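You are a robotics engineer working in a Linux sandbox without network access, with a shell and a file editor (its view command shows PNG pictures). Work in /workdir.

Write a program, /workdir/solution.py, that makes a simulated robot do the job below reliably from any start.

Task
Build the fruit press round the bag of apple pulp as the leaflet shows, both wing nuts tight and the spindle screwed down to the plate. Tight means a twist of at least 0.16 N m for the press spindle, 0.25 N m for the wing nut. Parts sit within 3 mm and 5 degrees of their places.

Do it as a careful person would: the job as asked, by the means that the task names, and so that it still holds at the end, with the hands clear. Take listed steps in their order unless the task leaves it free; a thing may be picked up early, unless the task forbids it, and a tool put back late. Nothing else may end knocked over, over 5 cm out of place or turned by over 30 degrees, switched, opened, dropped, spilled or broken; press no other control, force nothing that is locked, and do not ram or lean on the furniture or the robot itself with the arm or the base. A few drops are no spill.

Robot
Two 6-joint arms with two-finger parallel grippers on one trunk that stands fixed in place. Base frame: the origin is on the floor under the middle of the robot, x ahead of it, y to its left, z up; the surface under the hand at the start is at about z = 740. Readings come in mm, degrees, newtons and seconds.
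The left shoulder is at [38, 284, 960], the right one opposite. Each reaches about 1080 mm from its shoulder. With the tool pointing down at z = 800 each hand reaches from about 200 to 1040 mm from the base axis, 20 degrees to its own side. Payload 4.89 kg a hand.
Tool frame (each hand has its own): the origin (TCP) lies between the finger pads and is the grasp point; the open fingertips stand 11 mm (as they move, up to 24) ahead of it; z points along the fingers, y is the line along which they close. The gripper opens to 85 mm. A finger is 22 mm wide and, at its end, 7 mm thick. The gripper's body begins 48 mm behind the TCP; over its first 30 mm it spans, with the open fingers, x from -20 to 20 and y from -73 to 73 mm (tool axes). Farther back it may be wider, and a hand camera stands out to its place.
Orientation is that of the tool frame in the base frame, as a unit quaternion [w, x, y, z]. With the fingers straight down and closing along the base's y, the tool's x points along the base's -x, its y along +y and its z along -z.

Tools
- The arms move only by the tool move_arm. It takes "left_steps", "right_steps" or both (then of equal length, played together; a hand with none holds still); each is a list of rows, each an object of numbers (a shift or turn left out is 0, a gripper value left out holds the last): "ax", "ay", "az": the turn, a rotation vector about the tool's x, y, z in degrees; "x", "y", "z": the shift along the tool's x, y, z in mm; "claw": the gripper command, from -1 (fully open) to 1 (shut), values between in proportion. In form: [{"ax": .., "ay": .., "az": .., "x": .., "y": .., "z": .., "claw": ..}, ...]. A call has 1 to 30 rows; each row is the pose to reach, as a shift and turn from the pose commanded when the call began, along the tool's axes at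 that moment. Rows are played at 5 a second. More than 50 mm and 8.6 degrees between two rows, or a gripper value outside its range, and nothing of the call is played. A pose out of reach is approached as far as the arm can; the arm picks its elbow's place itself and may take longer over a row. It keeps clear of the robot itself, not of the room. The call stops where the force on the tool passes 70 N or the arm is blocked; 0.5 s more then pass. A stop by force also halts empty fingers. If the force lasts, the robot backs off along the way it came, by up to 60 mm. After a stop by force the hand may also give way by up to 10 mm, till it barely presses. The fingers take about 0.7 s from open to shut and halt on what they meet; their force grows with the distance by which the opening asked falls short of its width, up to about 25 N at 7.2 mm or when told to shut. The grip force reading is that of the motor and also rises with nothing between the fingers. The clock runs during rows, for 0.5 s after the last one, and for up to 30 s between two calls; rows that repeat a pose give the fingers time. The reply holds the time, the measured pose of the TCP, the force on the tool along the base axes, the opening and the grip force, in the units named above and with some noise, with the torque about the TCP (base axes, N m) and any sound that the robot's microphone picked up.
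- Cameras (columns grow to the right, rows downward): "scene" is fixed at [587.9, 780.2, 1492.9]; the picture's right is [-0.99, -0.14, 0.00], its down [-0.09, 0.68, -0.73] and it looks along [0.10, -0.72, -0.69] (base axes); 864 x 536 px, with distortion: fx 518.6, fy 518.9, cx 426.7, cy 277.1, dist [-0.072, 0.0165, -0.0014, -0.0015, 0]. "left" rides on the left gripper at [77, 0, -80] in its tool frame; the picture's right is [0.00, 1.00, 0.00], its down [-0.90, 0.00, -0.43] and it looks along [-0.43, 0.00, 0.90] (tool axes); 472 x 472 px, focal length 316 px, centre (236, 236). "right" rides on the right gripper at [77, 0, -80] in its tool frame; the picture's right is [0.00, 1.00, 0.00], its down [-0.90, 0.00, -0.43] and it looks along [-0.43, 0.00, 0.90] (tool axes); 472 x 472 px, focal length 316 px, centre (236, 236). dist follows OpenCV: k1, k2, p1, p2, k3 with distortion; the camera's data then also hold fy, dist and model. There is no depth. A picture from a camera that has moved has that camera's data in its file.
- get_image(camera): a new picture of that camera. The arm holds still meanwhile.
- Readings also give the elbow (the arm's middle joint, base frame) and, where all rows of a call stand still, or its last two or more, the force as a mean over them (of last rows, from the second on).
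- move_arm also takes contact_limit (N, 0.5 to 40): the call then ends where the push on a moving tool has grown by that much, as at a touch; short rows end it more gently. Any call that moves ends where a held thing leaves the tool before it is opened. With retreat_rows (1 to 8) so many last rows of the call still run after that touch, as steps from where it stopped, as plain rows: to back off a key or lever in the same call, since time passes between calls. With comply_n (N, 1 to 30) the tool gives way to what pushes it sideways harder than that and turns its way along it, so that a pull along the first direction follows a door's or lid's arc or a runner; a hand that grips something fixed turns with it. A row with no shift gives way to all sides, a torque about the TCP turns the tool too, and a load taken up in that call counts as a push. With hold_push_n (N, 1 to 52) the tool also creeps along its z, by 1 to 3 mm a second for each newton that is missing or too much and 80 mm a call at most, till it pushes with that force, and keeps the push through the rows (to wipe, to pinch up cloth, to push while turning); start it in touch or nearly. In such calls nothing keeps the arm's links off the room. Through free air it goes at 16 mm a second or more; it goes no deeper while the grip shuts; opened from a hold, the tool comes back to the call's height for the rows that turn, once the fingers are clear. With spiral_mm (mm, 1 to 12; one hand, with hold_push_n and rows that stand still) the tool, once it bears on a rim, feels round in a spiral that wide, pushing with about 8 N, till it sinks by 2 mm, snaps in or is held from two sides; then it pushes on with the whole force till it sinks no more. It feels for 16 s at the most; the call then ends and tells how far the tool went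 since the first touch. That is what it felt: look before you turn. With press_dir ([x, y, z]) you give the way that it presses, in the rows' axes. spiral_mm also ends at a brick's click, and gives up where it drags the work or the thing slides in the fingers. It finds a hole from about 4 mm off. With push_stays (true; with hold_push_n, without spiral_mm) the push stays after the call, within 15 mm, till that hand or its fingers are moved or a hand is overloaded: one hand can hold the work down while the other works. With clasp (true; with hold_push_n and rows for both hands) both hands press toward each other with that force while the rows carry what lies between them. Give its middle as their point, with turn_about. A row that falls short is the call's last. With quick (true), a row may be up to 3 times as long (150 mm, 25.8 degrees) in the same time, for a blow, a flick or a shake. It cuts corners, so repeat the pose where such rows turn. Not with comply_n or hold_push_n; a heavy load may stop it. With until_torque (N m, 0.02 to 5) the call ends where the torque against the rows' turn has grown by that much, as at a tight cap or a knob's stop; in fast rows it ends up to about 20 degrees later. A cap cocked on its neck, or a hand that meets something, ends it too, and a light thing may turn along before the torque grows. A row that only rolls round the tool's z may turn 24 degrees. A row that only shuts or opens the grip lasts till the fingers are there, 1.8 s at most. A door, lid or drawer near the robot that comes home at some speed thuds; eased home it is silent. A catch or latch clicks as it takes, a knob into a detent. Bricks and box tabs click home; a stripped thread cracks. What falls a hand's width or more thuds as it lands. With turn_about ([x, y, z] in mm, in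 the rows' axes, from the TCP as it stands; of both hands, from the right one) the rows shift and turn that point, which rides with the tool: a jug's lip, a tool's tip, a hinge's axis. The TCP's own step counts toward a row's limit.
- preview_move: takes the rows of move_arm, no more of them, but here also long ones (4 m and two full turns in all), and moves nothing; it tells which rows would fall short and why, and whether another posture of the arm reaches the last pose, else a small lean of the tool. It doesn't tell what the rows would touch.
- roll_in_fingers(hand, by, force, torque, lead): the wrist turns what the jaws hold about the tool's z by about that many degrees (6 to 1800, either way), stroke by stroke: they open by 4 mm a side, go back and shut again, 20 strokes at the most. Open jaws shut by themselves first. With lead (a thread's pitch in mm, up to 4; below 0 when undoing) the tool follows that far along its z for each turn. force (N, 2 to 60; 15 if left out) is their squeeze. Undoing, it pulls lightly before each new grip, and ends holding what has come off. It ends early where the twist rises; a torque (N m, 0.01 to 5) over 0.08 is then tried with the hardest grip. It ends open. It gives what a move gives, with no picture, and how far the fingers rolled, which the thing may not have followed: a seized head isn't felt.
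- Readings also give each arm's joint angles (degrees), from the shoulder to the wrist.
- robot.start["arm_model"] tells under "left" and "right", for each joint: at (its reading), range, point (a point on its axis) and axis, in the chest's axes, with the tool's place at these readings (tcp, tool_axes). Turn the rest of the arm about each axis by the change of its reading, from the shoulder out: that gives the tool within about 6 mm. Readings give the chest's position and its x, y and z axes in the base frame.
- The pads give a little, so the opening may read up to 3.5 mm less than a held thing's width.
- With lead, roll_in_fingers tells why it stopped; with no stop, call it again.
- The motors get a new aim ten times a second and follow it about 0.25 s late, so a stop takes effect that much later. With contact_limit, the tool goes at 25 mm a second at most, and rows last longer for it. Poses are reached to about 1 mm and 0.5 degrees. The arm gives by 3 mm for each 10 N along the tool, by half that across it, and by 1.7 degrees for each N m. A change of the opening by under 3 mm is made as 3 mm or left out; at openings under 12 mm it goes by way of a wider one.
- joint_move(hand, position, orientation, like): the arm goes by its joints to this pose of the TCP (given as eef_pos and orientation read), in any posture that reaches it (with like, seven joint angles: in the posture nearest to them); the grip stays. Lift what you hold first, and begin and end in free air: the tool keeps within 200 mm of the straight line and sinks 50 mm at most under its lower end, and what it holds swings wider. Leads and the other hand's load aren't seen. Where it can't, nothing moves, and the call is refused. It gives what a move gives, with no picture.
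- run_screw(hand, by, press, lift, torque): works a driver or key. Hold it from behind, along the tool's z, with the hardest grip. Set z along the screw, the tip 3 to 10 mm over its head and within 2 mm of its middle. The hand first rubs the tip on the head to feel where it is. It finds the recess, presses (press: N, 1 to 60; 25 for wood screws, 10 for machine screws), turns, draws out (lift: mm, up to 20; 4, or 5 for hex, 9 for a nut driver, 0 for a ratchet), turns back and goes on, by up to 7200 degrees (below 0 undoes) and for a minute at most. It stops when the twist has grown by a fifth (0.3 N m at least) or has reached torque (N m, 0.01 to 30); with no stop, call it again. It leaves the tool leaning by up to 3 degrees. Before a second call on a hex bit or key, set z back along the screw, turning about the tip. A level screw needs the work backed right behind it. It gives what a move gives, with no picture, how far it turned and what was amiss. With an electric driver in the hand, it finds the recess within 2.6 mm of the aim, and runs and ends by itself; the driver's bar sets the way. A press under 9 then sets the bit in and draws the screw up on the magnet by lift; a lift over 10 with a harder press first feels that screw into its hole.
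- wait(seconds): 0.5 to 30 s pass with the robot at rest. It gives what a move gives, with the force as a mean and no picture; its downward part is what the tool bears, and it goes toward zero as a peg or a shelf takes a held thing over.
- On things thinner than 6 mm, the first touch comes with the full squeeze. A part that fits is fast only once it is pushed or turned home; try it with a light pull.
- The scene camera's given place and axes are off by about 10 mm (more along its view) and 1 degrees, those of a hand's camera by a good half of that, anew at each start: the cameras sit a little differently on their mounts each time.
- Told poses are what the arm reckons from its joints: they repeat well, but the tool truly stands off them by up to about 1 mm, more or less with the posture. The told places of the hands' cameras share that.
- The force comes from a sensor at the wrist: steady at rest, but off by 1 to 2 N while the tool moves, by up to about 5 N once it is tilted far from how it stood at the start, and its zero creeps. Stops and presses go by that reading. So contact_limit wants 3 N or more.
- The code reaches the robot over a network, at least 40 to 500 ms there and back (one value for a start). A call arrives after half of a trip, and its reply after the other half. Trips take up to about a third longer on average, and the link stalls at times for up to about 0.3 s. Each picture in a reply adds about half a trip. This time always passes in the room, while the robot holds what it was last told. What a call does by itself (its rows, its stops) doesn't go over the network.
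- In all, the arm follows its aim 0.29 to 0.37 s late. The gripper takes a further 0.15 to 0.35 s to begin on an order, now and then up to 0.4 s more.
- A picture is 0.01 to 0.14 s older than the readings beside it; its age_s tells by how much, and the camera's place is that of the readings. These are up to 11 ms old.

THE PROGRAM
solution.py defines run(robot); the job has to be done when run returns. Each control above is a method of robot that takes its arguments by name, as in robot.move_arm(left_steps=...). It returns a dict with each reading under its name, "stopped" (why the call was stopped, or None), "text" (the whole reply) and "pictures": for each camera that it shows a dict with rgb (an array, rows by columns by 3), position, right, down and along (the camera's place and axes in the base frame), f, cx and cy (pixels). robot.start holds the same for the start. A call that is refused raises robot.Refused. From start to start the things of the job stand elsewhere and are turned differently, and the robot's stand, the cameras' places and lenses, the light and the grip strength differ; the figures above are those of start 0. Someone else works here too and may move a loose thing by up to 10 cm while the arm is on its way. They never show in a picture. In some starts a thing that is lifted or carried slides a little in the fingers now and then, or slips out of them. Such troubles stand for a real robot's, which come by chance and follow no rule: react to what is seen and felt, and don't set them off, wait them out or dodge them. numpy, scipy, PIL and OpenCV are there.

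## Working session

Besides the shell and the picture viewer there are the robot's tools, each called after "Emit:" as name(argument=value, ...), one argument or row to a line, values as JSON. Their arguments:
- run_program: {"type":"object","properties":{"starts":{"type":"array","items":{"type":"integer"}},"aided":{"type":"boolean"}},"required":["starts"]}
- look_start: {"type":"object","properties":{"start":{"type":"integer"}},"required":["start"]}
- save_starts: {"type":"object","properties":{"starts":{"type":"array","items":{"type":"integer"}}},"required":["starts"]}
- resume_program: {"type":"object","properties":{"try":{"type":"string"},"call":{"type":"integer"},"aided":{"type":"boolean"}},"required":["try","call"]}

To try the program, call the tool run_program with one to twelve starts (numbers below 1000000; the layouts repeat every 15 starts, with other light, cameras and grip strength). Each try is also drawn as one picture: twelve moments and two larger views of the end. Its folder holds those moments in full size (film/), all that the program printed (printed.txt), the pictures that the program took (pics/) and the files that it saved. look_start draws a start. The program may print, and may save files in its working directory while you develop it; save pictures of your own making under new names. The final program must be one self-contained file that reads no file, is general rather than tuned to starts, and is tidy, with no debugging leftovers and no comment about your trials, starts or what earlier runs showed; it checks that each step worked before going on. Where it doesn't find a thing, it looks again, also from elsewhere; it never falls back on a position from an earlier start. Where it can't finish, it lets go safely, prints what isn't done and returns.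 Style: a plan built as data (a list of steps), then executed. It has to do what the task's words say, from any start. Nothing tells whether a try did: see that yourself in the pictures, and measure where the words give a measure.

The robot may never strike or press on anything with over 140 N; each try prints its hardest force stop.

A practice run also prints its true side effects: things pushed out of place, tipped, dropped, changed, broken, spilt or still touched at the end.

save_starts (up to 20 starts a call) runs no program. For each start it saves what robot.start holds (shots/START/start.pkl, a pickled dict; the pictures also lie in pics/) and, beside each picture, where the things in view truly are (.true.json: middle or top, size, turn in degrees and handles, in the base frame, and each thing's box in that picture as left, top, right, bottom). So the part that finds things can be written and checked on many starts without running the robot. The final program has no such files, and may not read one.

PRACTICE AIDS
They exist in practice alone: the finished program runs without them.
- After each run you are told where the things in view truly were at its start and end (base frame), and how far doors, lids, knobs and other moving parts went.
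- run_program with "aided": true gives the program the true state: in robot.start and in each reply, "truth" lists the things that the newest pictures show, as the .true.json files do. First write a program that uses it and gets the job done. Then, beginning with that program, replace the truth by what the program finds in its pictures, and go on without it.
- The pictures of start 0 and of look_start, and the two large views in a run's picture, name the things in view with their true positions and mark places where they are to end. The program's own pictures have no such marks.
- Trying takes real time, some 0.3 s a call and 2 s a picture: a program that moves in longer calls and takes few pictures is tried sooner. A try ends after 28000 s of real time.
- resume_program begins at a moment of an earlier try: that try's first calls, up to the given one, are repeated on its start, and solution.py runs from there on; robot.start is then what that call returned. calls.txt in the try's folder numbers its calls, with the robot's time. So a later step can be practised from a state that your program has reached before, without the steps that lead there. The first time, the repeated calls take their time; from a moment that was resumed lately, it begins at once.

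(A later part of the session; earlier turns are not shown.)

```bash
cd /workdir; ls; ls dev; wc -l dev/p*.py
```

```text
dev
pics
runs
shots
solution.py
start0
build.py
devhook.py
drops.py
e1.py
e10.py
e11.py
e12.py
e2.py
e3.py
e4.py
e5.py
e6.py
e7.py
e8.py
e9.py
ed.py
ends.py
exp.py
fing.py
fit0.py
geo.py
lay.py
lg.py
lib.py
lib0.py
meas.py
mont.py
mounts.pkl
options.json
p1_base.py
p2_edges.py
p3_parts.py
p4_see.py
p5_plan.py
p6_arm.py
p7_job.py
stats.py
sv.py
t_drop.py
t_find.py
t_hand.py
t_maps.py
t_moved.py
t_plan.py
t_smoke.py
x_arm.py
x_vis.py
   152 dev/p1_base.py
   206 dev/p2_edges.py
   110 dev/p3_parts.py
   362 dev/p4_see.py
   545 dev/p5_plan.py
   141 dev/p6_arm.py
   552 dev/p7_job.py
  2068 total
```

```bash
cd /workdir/dev; cat p5_plan.py
```

```text
# ---------------------------------------------------------------- grasps

@dataclass(eq=False)
class Grasp:
    pose: np.ndarray    # the TCP in the part's frame
    width: float        # of the part between the pads
    opening: float      # of the fingers as they come and go
    cost: float
    fits: bool          # exact enough to put the part into its seat
    spin: float = 0     # by which the closing fingers turn the part on the table


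def grasp_family(bases, lowest, depth, width, opening, tilts, cost=0.0, fits=90, spins=(0,)):
    """Grasps down the z axis of each base that close along its y, the fingertips reaching down to `lowest`.

    They tilt about a point `depth` behind the tips; those tilted by no more than `fits` may seat the part.
    """
    grasps = []
    for base, yaw, tilt, spin in itertools.product(bases, (0, 180), sorted({sign * tilt for tilt in tilts for sign in (1, -1)}), spins):
        pivot = lowest + depth * np.cos(np.radians(tilt)) + 8 * np.sin(np.radians(abs(tilt)))
        pose = base @ shift(z=pivot) @ pointing(yaw, tilt) @ shift(z=depth - finger_tip(width))
        grasps.append(Grasp(pose, width, opening, cost + abs(abs(tilt) - tilts[0]) / 25 + max(tilt - 30, 0) / 30, abs(tilt) <= fits, spin))
    return grasps


def spins(step, span=360):
    return [turn(Z * angle) for angle in range(0, span, step)]


def lying_bases(height, tilt=90.0):
    """Bases on a part's axis whose z points up when the part lies on its front or its back."""
    return [spin @ shift(z=height) @ turn(X * -tilt) @ turn(Z * 90) for spin in spins(180)]


@dataclass
class Handling:
    grasps: list
    twins: list         # turns that leave the part fit for its seat
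    over: float = 0     # height over the seat where it is clear of the press
    entry: float = 0    # height over the seat just before it begins to enter
    home: float = 0     # a part that stops no higher than this over its seat has gone in
    guides: tuple = ()  # what shows best where the seat is
    lift: float = 10    # how far it has to rise to come free of where it rests
    aside: float = 3    # a part that is seen no farther than this beside its seat is in it


UPRIGHT, END_FOR_END = np.eye(4), shift(z=92) @ turn(X * 180)
HANDLING = {
    "pan": Handling(grasp_family([socket_pose(UPRIGHT, k) for k in range(8)], 3.5, 6, 16, 24, (0, 15)), [UPRIGHT], lift=0),
    "bag": Handling(grasp_family([UPRIGHT], 33, 15, 57, 76, (0, 12, 24, 36))
                    + grasp_family([turn(Z * 90)], 33, 15, 74, 85, (0, 12, 24, 36), 3, fits=-1)
                    + grasp_family(lying_bases(33), -12, 15, 74, 85, (45, 35, 55, 20, 0), 3, fits=-1), spins(180), 42, 26, 22, ("pan",), 20, 2.2),
    "stave": Handling(grasp_family([UPRIGHT, END_FOR_END], 70.5, 8, 10, 24, (0, 15, 30, 45), fits=30)
                      + grasp_family([UPRIGHT, END_FOR_END], 70.5, 8, 10, 38, (15, 30), 1.3, 30, (-25, 25))
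                      + grasp_family(lying_bases(46) + lying_bases(70) + lying_bases(22), -3, 5, 30, 44, (45, 30, 38, 52, 60, 68), 1, fits=0)
                      + grasp_family(lying_bases(46) + lying_bases(78) + lying_bases(14), -3, 5, 30, 38, (0, 15), 3, fits=-1)
                      + grasp_family(lying_bases(46), -3, 5, 30, 76, (45, 60), 4, 0, (-40, 40))
                      + grasp_family([turn(Z * 90) @ base for base in lying_bases(46)], -5, 8, 10, 24, (45, 30, 15, 0), 3, fits=-1),
                      spins(180) + [END_FOR_END @ spin for spin in spins(180)], 100, 21, 7, ("pan",)),
    "hoop": Handling(grasp_family([spin @ shift(y=53.5) for spin in spins(20)], 4.4, 6, 20, 40, (0, 12, 24, 36, 48), fits=36), spins(15), 34, 19, 6, ("pan", "stave")),
    "plate": Handling(grasp_family(spins(12, 180), 22.4, 10, 30, 44, (0, 12, 24, 36, 48), fits=36), spins(15), 46, 34, 14, ("pan",), aside=2.2),
    "beam": Handling(grasp_family([UPRIGHT], 4.3, 8, 36, 52, (0, 12, 24, 36))
                     + grasp_family([shift(side * 32) for side in (-1, 1)], 3.2, 6, 24, 33, (0, 20, 40), 3, fits=-1)
                     + grasp_family(spins(30, 180)[1:], 16.8, 4, 36, 48, (0, 20), 5, fits=-1), spins(180), 40, 29, 6),
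    "nut": Handling(grasp_family([UPRIGHT], 3.2, 5, 16.5, 36, (0, 12, 24, 36, 48), fits=0)
                    + grasp_family([turn(Z * 20), turn(Z * -20)], 3.2, 5, 16.5, 36, (12, 24, 36, 48), 1, fits=-1)
                    + grasp_family([turn(Z * angle) for angle in (0, 20, -20)], 3.2, 5, 16.5, 27, (0, 12, 24, 36, 48, 58), 2.5, fits=-1)
                    + grasp_family([UPRIGHT], 3.2, 5, 16.5, 50, (12, 24, 36, 48), 4, -1, (-45, 45))
                    + grasp_family([turn(Z * 90)], 8, 6, 39, 54, (0, 12, 24, 36, 48), 0.5, fits=-1)
                    + grasp_family(lying_bases(16, 98), -4.5, 5, 39, 54, (44, 38, 50, 20, 0), 3, fits=-1)
                    + grasp_family(lying_bases(16, 98), -3, 5, 39, 48, (44, 38, 50, 20, 0), 4.5, fits=-1)
                    + grasp_family([base @ turn(Z * 90) for base in lying_bases(9)], -5, 5, 16, 30, (0, 20, 40), 6, fits=-1),
                    spins(15), 16, 6, 9, ("pan", "beam"), aside=5),
    "spindle": Handling(grasp_family([UPRIGHT], 78.3, 10, 20, 40, (0, 12, 24))
                        + grasp_family([turn(Z * angle) for angle in range(60, 121, 10)], 41.5, 16, 12, 28, (60, 66), 1.5)
                        + grasp_family(lying_bases(57, 87), -6.3, 6, 12, 28, (27, 20, 36, 0), 3)
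                        + grasp_family([base @ turn(Z * 90) @ shift(side * 27) for base in lying_bases(88, 87) for side in (-1, 1)],
                                       -7, 6, 12.6, 26, (0, 20, 40), 4, fits=-1), spins(10), 18, 7, 10, ("beam",), 45, 5),
}
PRESS_GRASPS = (grasp_family([turn(Z * angle) @ shift(0, 83, 58) @ turn(X * -28) for angle in (*range(-40, 41, 10), 140, 160, 200, 220)], -7, 5, 9, 18, (0,))
                + [Grasp(spin @ shift(104, 0, 45) @ pointing(180, 45) @ shift(z=-14), 26, 44, 0, False) for spin in spins(180)])
SET_DOWN = 20.0


@dataclass
class Thread:
    pitch: float
    catch: float        # the turn that lets it catch
    travel: float       # from there to where it is tight
    twist: float        # what to tighten it to
    opening: float      # of the fingers as they go back for a new stroke
    rise: float         # of the hand meanwhile


THREADS = {"nut": Thread(1.25, 72, 7.5, 0.42, 52, 0), "spindle": Thread(5, 16, 25.5, 0.34, 85, 13)}
ROLL_SENSE = {"left": -1, "right": 1}


@dataclass(eq=False)
class Seat:
    """A part's place in the pan's frame."""
    name: str
    kind: str
    pose: np.ndarray


SEATS = ([Seat("the bag in the pan", "bag", shift(z=PAN_FLOOR))]
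         + [Seat(f"stave {k + 1} in its socket", "stave", socket_pose(UPRIGHT, k)) for k in range(8)]
         + [Seat("the hoop on the staves", "hoop", shift(z=129)), Seat("the plate on the bag", "plate", shift(z=116)),
            Seat("the beam on the posts", "beam", shift(z=165))]
         + [Seat(f"wing nut {k + 1} on its post", "nut", shift(side * POST, 0, STUD_TOP - 1)) for k, side in enumerate((-1, 1))]
         + [Seat("the spindle in the beam", "spindle", shift(z=185))])


# ---------------------------------------------------------------- room and routes

@functools.lru_cache(maxsize=None)
def gripper_points(opening):
    return np.vstack([solid.skin(5) for solid in finger_solids(opening)] + [solid.skin(8) for solid in HAND_SOLIDS])


def tool_points(opening, kind=None, held=None):
    """Points on the gripper, and on the part that it holds, in the tool frame."""
    points = gripper_points(round(opening))
    return points if kind is None else np.vstack([points, carry(held, skin_of(kind, 5))])


class Room:
    """The space over the table that is free."""

    def __init__(self, heights):
        self.heights = heights
        self.close = TABLE + 1.5 + cv2.dilate(heights, disc(2))
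        self.ample = TABLE + 14 + cv2.dilate(heights, np.ones((27, 27)))
        coarse = cv2.dilate(heights, np.ones((5, 5)))[::5, ::5]
        self.tops = np.c_[CORNER + 5 * CELL * np.argwhere(coarse > 0), TABLE + coarse[coarse > 0]]

    def admits(self, hand, tool, points, ample=False):
        """Whether the tool with these points on it, and the wrist behind it, touch nothing."""
        points = carry(tool, points)
        if (points[:, 2] < (self.ample if ample else self.close)[cells_of(points)]).any():
            return False
        elbow, *wrist = arm_shape(hand, solve_arm(hand, tool)[0])[1]
        links = np.vstack([wrist, np.linspace(wrist[0], elbow, 5)[1:3]])
        offsets = links[:, None] - self.tops[self.tops[:, 2] > links[:, 2].min() - 80]
        return bool(links[:, 2].min() > TABLE + 80 and (norm(np.maximum(offsets, [-np.inf, -np.inf, 0])) > (80 if ample else 68)).all())

    def covers(self, part):
        """Whether something lies over the part."""
        points = carry(part.pose, skin_of(part.kind, 5))
        return bool((TABLE + self.heights[cells_of(points)] > points[:, 2].max() + 3).any())


def foot_of(hand):
    return carry(MIRROR[hand], ARM_FOOT)


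def at_ease(hand, *poses):
    """Whether the arm reaches these poses with something to spare."""
    return all(joints_for(hand, pose, spare=5) is not None for pose in poses)


def climb(hand, pose, points, floor):
    """Poses up from here till the points clear the floor, drawn in toward the shoulder where the arm is too short."""
    rise = max(floor - carry(pose, points)[:, 2].min(), 0)
    inward, count = unit((foot_of(hand) - pose[:3, 3]) * [1, 1, 0]), int(np.ceil(rise / 24))
    poses = [pose]
    for _ in range(count):
        pose = shift(z=rise / count) @ pose
        while solve_arm(hand, pose)[1] > MAX_STRETCH - 1.5:
            pose = shift(*inward * 1.5) @ pose
        poses.append(pose)
    return poses


def climb_is_free(room, hand, poses, points):
    return all(room.admits(hand, pose, points) for pose in poses if norm(pose[:2, 3] - poses[0][:2, 3]) > 1)


def sweep(hand, start, goal):
    """Close-set poses on the way by the joints from one pose to another."""
    first, last = solve_arm(hand, start)[0], solve_arm(hand, goal)[0]
    distance, angle = gap(start, goal)
    count = int(max(distance / 4, angle, abs(last - first).max())) + 2
    return [start] + [arm_shape(hand, joints)[0] for joints in np.linspace(first, last, count)[1:-1]] + [goal]


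def thinned(way, step):
    """As few of the poses of a way as keep its rows within a step; without the first."""
    poses = way[:1]
    for pose, following in zip(way[1:], way[2:]):
        distance, angle = gap(poses[-1], following)
        if distance > step or angle > 8:
            poses.append(pose)
    return poses[1:] + way[-1:]


def route(room, hand, start, goal, points, step):
    """A free way between two tool poses: up, across and down."""
    for floor in TABLE + np.array([120, 165, 210, 255, 305]):
        up, down = climb(hand, start, points, floor), climb(hand, goal, points, floor)
        across = thinned(sweep(hand, up[-1], down[-1]), step)
        if (climb_is_free(room, hand, up, points) and climb_is_free(room, hand, down, points)
                and all(joints_for(hand, pose) is not None and room.admits(hand, pose, points, True) for pose in across)):
            return up[1:] + up[-1:] * (len(up) > 1) + across + down[::-1]
    raise Trouble("there is no free way for the arm")


def bent_ways(hand, start, goal):
    """The direct way between two poses, and ways that swing out to either side of it."""
    direct = sweep(hand, start, goal)
    aside = np.cross(Z, (goal - start)[:3, 3])
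    aside *= 260 / max(norm(aside), 260)
    for bend, peak in [(0, 0.5), *itertools.product((0.2, -0.2, 0.45, -0.45, 0.7, -0.7), (0.28, 0.5, 0.72))]:
        swings = bend * np.sin(np.interp(np.linspace(0, 1, len(direct)), (0, peak, 1), (0, np.pi / 2, 0)))
        yield [start] + thinned([shift(*swing * aside) @ pose for swing, pose in zip(swings, direct)], 22)


def low_route(room, hand, start, goal, points, inland):
    """A free way on which a held part would come to least harm if it fell: low, over bare table and off its edge; or None."""
    options = []
    for way in bent_ways(hand, start, goal):
        places, rows = np.array(way)[:, :3, 3], np.arange(len(way))
        lowest = places[:, 2] + [(room.ample[cells_of(at)] - at[:, 2]).max() for pose in way for at in [carry(pose, points)]]
        risks = 60 * (room.ample[cells_of(places)] > TABLE + 15) + 4 * np.maximum(70 - inland[cells_of(places)], 0)
        for extra in (6, 40):
            needs = lowest + extra
            needs[[0, -1]] = np.maximum(needs[[0, -1]], places[[0, -1], 2])
            heights = (needs - 36 * abs(rows[:, None] - rows)).max(1)
            options.append(((heights - TABLE + risks).sum(), way, heights))
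    for _, way, heights in sorted(options, key=lambda option: option[0]):
        poses = [shift(z=height - pose[2, 3]) @ pose for pose, height in zip(way, heights)]
        if all(joints_for(hand, pose, spare=2) is not None for pose in poses) and all(room.admits(hand, pose, points, True) for pose in poses):
            return between(start, poses[0], 24) + poses + between(poses[-1], goal, 24)
    return None


# ---------------------------------------------------------------- planning what carries what

@dataclass
class Leg:
    """One hand takes a part and puts it somewhere: into a seat, or on the table if there is none."""
    part: Part
    hand: str
    grasp: Grasp
    goal: np.ndarray
    seat: Seat = None


@dataclass
class Scene:
    """What is known to be on the table."""
    pan: Part = None
    seated: dict = field(default_factory=dict)
    loose: list = field(default_factory=list)
    clutter: np.ndarray = field(default_factory=lambda: np.zeros(CELLS, np.float32))
    fixtures: np.ndarray = None
    table: np.ndarray = None
    tried: dict = field(default_factory=collections.Counter)

    @property
    def press(self):
        return [self.pan, *self.seated.values()] if self.pan else []

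    @property
    def parts(self):
        return self.press + self.loose

    @property
    def inland(self):
        """For each cell, how far it lies from the table's edge."""
        return cv2.distanceTransform(self.table, cv2.DIST_L2, 5) * CELL

    def room(self, *without):
        return Room(np.maximum(self.clutter, height_map([part for part in self.parts if part not in without])))

    def move_press(self, pose):
        change = pose @ inverse(self.pan.pose)
        for part in self.press:
            part.pose = change @ part.pose


def taken_at(part, grasp):
    """The pose that a part takes as the fingers close: they level one that lies askew, and turn a stave their way."""
    pose = part.pose
    if abs(pose[2, 1]) > 0.8:
        askew, pose = abs(pose[2, 0]), pose @ turn(Z * np.degrees(np.arctan(-pose[2, 0] / pose[2, 1])))
        if part.kind == "stave":
            pitch = np.degrees(np.arctan(pose[2, 2] / pose[2, 1]))
            pose = shift(z=-15 * askew) @ pose @ shift(z=46) @ turn(X * pitch * (abs(pitch) < 3)) @ shift(z=-46)
        clearance = carry(pose, skin_of(part.kind, 5))[:, 2].min() - TABLE
        pose = shift(z=-clearance * (clearance < 3)) @ pose
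    if grasp.spin and abs(pose[2, :3]).max() > 0.98:
        pivot = shift(*carry(pose @ grasp.pose, 17 * Z))
        pose = pivot @ turn(Z * grasp.spin) @ inverse(pivot) @ pose
    return pose


def backed_off(tool, letting_go=False):
    """The pose from which the fingers slide in, or to which they slide out."""
    return tool @ shift(z=-70 if tool[2, 2] > -0.55 else -28 if letting_go and tool[2, 2] < -0.8 else -45)


def can_come_and_go(room, hand, tool, back, grasp):
    """Whether the open fingers can slide between these poses, and shut at the first."""
    return (room.admits(hand, tool, tool_points(grasp.width))
            and all(room.admits(hand, pose, tool_points(grasp.opening)) for pose in [tool] + between(tool, back, 16)))


def drawn_out(room, part, tool):
    """Where the tool takes a part first: straight up, or back along its fingers from under something."""
    return backed_off(tool) if room.covers(part) else shift(z=HANDLING[part.kind].lift) @ tool


def can_take(room, hand, part, grasp):
    tool = taken_at(part, grasp) @ grasp.pose
    if tool[2, 2] > -0.35 or not at_ease(hand, tool, backed_off(tool)) or not can_come_and_go(room, hand, tool, backed_off(tool), grasp):
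        return False
    free, points = drawn_out(room, part, tool), tool_points(grasp.width, part.kind, inverse(grasp.pose))
    return at_ease(hand, free) and climb_is_free(room, hand, climb(hand, free, points, TABLE + 120), points)


def reaches_goal(hand, goal, grasp, over):
    tool = goal @ grasp.pose
    return tool[2, 2] < -0.35 and at_ease(hand, shift(z=over) @ tool, tool, backed_off(tool, True))


def can_put(room, hand, kind, goal, grasp, over):
    tool = goal @ grasp.pose
    if not reaches_goal(hand, goal, grasp, over) or not can_come_and_go(room, hand, tool, backed_off(tool, True), grasp):
        return False
    points = tool_points(grasp.width, kind, inverse(grasp.pose))
    return climb_is_free(room, hand, climb(hand, shift(z=over) @ tool, points, TABLE + 210), points)


def ways_to_take(room, part):
    grasps = sorted(HANDLING[part.kind].grasps, key=lambda grasp: grasp.cost)
    return [(hand, grasp) for grasp in grasps for hand in HANDS if can_take(room, hand, part, grasp)]


def seatings(kind, goal):
    """The poses through which a part goes in its seat while it is held."""
    return [goal, goal @ turn(Z * -THREADS[kind].catch)] if kind in THREADS else [goal]


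def way_to_seat(room, hand, grasp, seat, pan):
    """The best of the poses in which this grasp can put a part into the seat, or None."""
    handling = HANDLING[seat.kind]
    goals = [pan @ seat.pose @ twin for twin in handling.twins if grasp.fits]
    goals = [goal for goal in goals if reaches_goal(hand, goal, grasp, handling.over)]

    def awkwardness(goal):
        joints, stretch = solve_arm(hand, goal @ grasp.pose)
        wanted = -90 * ROLL_SENSE[hand] if seat.kind in THREADS and lean_of(grasp.pose) > 179 else 0
        return abs(joints[5] - wanted) + abs(joints[4] - 90) + 2 * max(stretch - 780, 0)

    return next((goal for goal in sorted(goals, key=awkwardness)
                 if all(can_put(room, hand, seat.kind, pose, grasp, handling.over) for pose in seatings(seat.kind, goal))), None)


def free_spots(scene, room, part, rest, step, keep_out=np.False_):
    """Poses for a part that rests in this way on bare table, the handiest first."""
    radius = norm(carry(rest, skin_of(part.kind, 5))[:, :2]).max()
    bare = np.uint8((room.heights == 0) & (scene.table > 0) & ~keep_out)
    clearance = cv2.distanceTransform(np.pad(bare, 1), cv2.DIST_L2, 5)[1:-1, 1:-1] * CELL
    places = np.stack(np.meshgrid(np.arange(630, 930, step), np.arange(-500, 620, step)), -1).reshape(-1, 2)
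    spare = clearance[cells_of(places)] - min(radius, 30)
    cost = norm(places - scene.pan.pose[:2, 3]) + 0.3 * norm(places - part.pose[:2, 3]) - 5 * np.minimum(spare, 65)
    for place in places[spare > 18][np.argsort(cost[spare > 18])][:400]:
        for yaw in range(0, 360, 30):
            pose = stand(*place, TABLE, yaw) @ rest
            if clearance[cells_of(carry(pose, skin_of(part.kind, 8)))].min() > 18:
                yield pose


def way_to_table(scene, room, part, takes, seat=None, keep_out=np.False_):
    """A leg that stands the part up where a hand can take it on to the seat, if one is given; or None."""
    handling = HANDLING[part.kind]
    plain = [(hand, grasp) for grasp in handling.grasps for hand in HANDS if grasp.fits and grasp.cost < 0.5]
    onward = [(hand, grasp) for hand, grasp in plain if seat is None or way_to_seat(room, hand, grasp, seat, scene.pan.pose) is not None]
    ends = [UPRIGHT, END_FOR_END] if part.kind == "stave" else [UPRIGHT]
    takes = [(hand, grasp) for hand, grasp in takes if any((end @ grasp.pose)[2, 2] < -0.35 for end in ends)]
    for count in (6, 40):
        for spot in free_spots(scene, room, part, UPRIGHT, 15.0, keep_out) if takes and onward and part.kind != "spindle" else ():
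            if all(norm(foot_of(hand)[:2] - spot[:2, 3]) > 890 for hand in {hand for hand, _ in onward}):
                continue
            ways = ((hand, grasp, spot @ end) for hand, grasp in takes[:count] for end in ends if can_put(room, hand, part.kind, spot @ end, grasp, SET_DOWN))
            way = next(ways, None)
            if way and any(can_take(room, hand, Part(part.kind, spot), grasp) for hand, grasp in onward):
                return Leg(part, *way)
    return None


def straight_way(scene, room, part, takes, seat):
    """A leg that brings the part into the seat, or None."""
    ways = ((hand, grasp, way_to_seat(room, hand, grasp, seat, scene.pan.pose)) for hand, grasp in takes)
    return next((Leg(part, *way, seat) for way in ways if way[2] is not None), None)


def way_to_lay(scene, room, part, takes, seat):
    """A leg that lays the part on its side in another place or direction, from where it can go on; or None."""
    for rest in (look.rest for look in LOOKS if look.kind == part.kind and lean_of(look.rest) > 45 and takes):
        for spot in itertools.islice(free_spots(scene, room, part, rest, 45.0), 360):
            ways = ((hand, grasp, spot @ side) for hand, grasp in takes[:30] for side in spins(180) if can_put(room, hand, part.kind, spot @ side, grasp, SET_DOWN))
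            way, laid = next(ways, None), Part(part.kind, spot)
            onward = [take for take in ways_to_take(room, laid) if take[1].cost < 3.5] if way else []
            if onward and (straight_way(scene, room, laid, onward, seat) or way_to_table(scene, room, laid, onward, seat)):
                return Leg(part, *way)
    return None


def next_leg(scene, seat):
    """The next leg on the cheapest way of a loose part into the seat, or None; grasps that were tried in vain cost more."""
    options = []
    for part in (part for part in scene.loose if part.kind == seat.kind):
        room = scene.room(part)
        takes = sorted(ways_to_take(room, part), key=lambda take: take[1].cost + scene.tried[take])
        leg = straight_way(scene, room, part, takes, seat)
        cost = 8 * room.covers(part) + norm(part.pose[:2, 3] - scene.pan.pose[:2, 3]) / 600 + (leg.grasp.cost if leg else 4)
        options.append((cost, leg, (scene, room, part, takes, seat)))
    legs = (leg or way_to_table(*case) or way_to_lay(*case) for _, leg, case in sorted(options, key=lambda option: option[0]))
    return next(filter(None, legs), None)


def pan_is_handy(scene, pan, seats, spindle_takes, spare):
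    """Whether, with the pan at this pose, an upright hand gets over every seat and the spindle can be brought."""
    staves = [part.pose[:3, 3] for part in scene.loose if part.kind == "stave"] or [pan[:3, 3]]
    stave_hand = min(HANDS, key=lambda hand: norm(foot_of(hand) - np.mean(staves, 0)))
    for seat in seats:
        handling = HANDLING[seat.kind]
        over = shift(z=max(handling.over, 28)) @ pan @ seat.pose @ next(grasp.pose for grasp in handling.grasps if grasp.cost == 0)
        hands = {"stave": [stave_hand], "nut": HANDS, "spindle": HANDS}.get(seat.kind)
        if hands and all(solve_arm(hand, over)[1] > MAX_STRETCH - spare for hand in hands):
            return False
        if seat.kind == "spindle" and spindle_takes and not any(
                all(solve_arm(hand, shift(z=handling.over) @ pose @ grasp.pose)[1] < MAX_STRETCH - spare and reaches_goal(hand, pose, grasp, handling.over)
                    for pose in seatings(seat.kind, goal))
                for hand, grasp in spindle_takes for goal in [pan @ seat.pose @ twin for twin in handling.twins[::2]]):
            return False
    return True


def swept_by_pan(start, goal):
    """The cells that the pan's feet may cross on a straight way, and those that its upper parts cross."""
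    feet, whole = np.zeros((2, *CELLS), np.uint8)
    for pose in [start] + between(start, goal, 8, 4):
        row, column = cells_of(pose[:3, 3])
        cv2.circle(feet, (int(column), int(row)), int((PAN_RADIUS + 5) / CELL), 1, -1)
        whole[cells_of(carry(pose, skin_of("pan", 5)))] = 1
    return feet > 0, cv2.dilate(whole, disc(7)) > 0


def newly_swept(start, goal):
    """The same, less those that the pan covers to begin with."""
    (feet, whole), (under, around) = swept_by_pan(start, goal), swept_by_pan(start, start)
    return feet & ~under, whole & ~(under | around)


def in_pans_way(scene, feet, whole):
    """The loose parts that the pan would meet in these cells."""
    skins = [(part, carry(part.pose, skin_of(part.kind, 5))) for part in scene.loose]
    return [part for part, points in skins if (feet[cells_of(points)] | whole[cells_of(points)] & (points[:, 2] > TABLE + 35)).any()]


def handy_place(scene, shunned=None):
    """The nearest pose of the pan that is handy, that it can be pulled to, and that is well away from a shunned point."""
    start, seats = scene.pan.pose, [seat for seat in SEATS if seat not in scene.seated]
    spindles = [part for part in scene.loose if part.kind == "spindle"]
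    takes = [take for take in ways_to_take(Room(scene.clutter), spindles[0]) if take[1].fits] if spindles else []
    takes = [take for hand in HANDS for take in [take for take in takes if take[0] == hand][::-3][:6]]
    if shunned is None and pan_is_handy(scene, start, seats, takes, 10):
        return start
    moves = np.array(list(itertools.product(range(-240, 161, 10), range(-240, 241, 10), [0] if scene.seated else range(-60, 61, 10))))
    costs = norm(moves[:, :2]) + 1.3 * abs(moves[:, 2])
    if shunned is not None:
        distances = norm(start[:2, 3] + moves[:, :2] - shunned[:2])
        costs = np.where(distances > norm(start[:2, 3] - shunned[:2]) + 45, costs + 3 * np.maximum(165 - distances, 0), np.inf)
    inland = scene.inland
    movable = functools.lru_cache(None)(lambda part: part.kind != "spindle" and bool(ways_to_take(scene.room(part), part)))
    best, best_cost = None, np.inf
    for cost, (dx, dy, spin) in sorted(zip(costs, moves.tolist())):
        if cost >= best_cost:
            break
        goal = shift(dx, dy) @ start @ turn(Z * spin)
        if inland[cells_of(goal[:3, 3])] < PAN_RADIUS + 10 or not pan_is_handy(scene, goal, seats, takes, 18):
            continue
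        feet, whole = newly_swept(start, goal)
        if (scene.clutter[feet] > 0).any() or (scene.clutter[whole] > 35).any():
            continue
        blockers = in_pans_way(scene, feet, whole)
        if cost + 50 * len(blockers) < best_cost and all(map(movable, blockers)) and (not scene.seated or way_to_pull(scene, goal, blockers)):
            best, best_cost = goal, cost + 50 * len(blockers)
    if best is None:
        raise Trouble("there is no place within reach for the pan")
    return best


def leg_out_of_the_way(scene, goal):
    """A leg that moves a part which the pan would meet, or which the press built at this pose would shut in; or None."""
    moving = goal is not scene.pan.pose
    blockers = in_pans_way(scene, *newly_swept(scene.pan.pose, goal)) if moving else []
    for part in blockers + [part for part in scene.loose if part.kind != "spindle"]:
        last = max(k for k, seat in enumerate(SEATS) if seat.kind == part.kind)
        press = np.maximum(scene.clutter, height_map([Part("pan", goal)] + [Part(seat.kind, goal @ seat.pose) for seat in SEATS[:last]]))
        if part in blockers or not ways_to_take(Room(press), part):
            room = scene.room(part)
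            later = Room(np.maximum(room.heights, press))
            leg = way_to_table(scene, later, part, ways_to_take(room, part), None, np.logical_or(*swept_by_pan(scene.pan.pose, goal)))
            if leg:
                return leg
    if blockers:
        raise Trouble(f"a {blockers[0].kind} cannot be got out of the pan's way")
    return None


def view_of_press(room, hand, pan):
    """A tool pose from which the camera sees both posts, side by side."""
    middle = carry(pan, 165 * Z)
    axis = np.cross(unit((middle - foot_of(hand)) * [1, 1, 0]), Z)
    for tilt, distance in itertools.product(range(0, 41, 10), (110, 160)):
        poses = [shift(*middle) @ turn(axis * tilt) @ pointing(yaw_of(pan) + spin) @ shift(z=-distance) for spin in (90, -90)]
        poses = [pose for pose in poses if at_ease(hand, pose) and room.admits(hand, pose, tool_points(85), True)]
        if poses:
            return min(poses, key=lambda pose: abs(solve_arm(hand, pose)[0][5]))
    raise Trouble(f"the {hand} camera cannot get over the press")


def way_to_pull(scene, goal, without=()):
    """A hand and a grasp that can pull the pan to this pose, or None: on a socket while it is empty, else on its rim or a lug."""
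    start, others = scene.pan.pose, scene.room(*scene.press, *without)
    room = others if scene.seated else scene.room()
    ahead = unit(goal[:3, 3] - start[:3, 3]) @ start[:3, :3]
    if scene.seated:
        leads = [(unit(grasp.pose[:3, 3] * [1, 1, 0]) @ ahead, grasp) for grasp in PRESS_GRASPS]
        costs = [(-abs(lead + 0.02), grasp) for lead, grasp in leads if abs(lead) > 0.93]
    else:
        costs = [(grasp.cost - grasp.pose[:3, 3] @ ahead / 50, grasp) for grasp in HANDLING["pan"].grasps]
    for (_, grasp), hand in itertools.product(sorted(costs, key=lambda entry: entry[0]), HANDS):
        tool, tools = start @ grasp.pose, [pose @ grasp.pose for pose in between(start, goal, 12, 6)]
        if (at_ease(hand, tool, backed_off(tool), *tools, backed_off(tools[-1], True)) and can_come_and_go(room, hand, tool, backed_off(tool), grasp)
                and all(others.admits(hand, pose, tool_points(grasp.opening)) for pose in tools)):
            return hand, grasp
    return None
```

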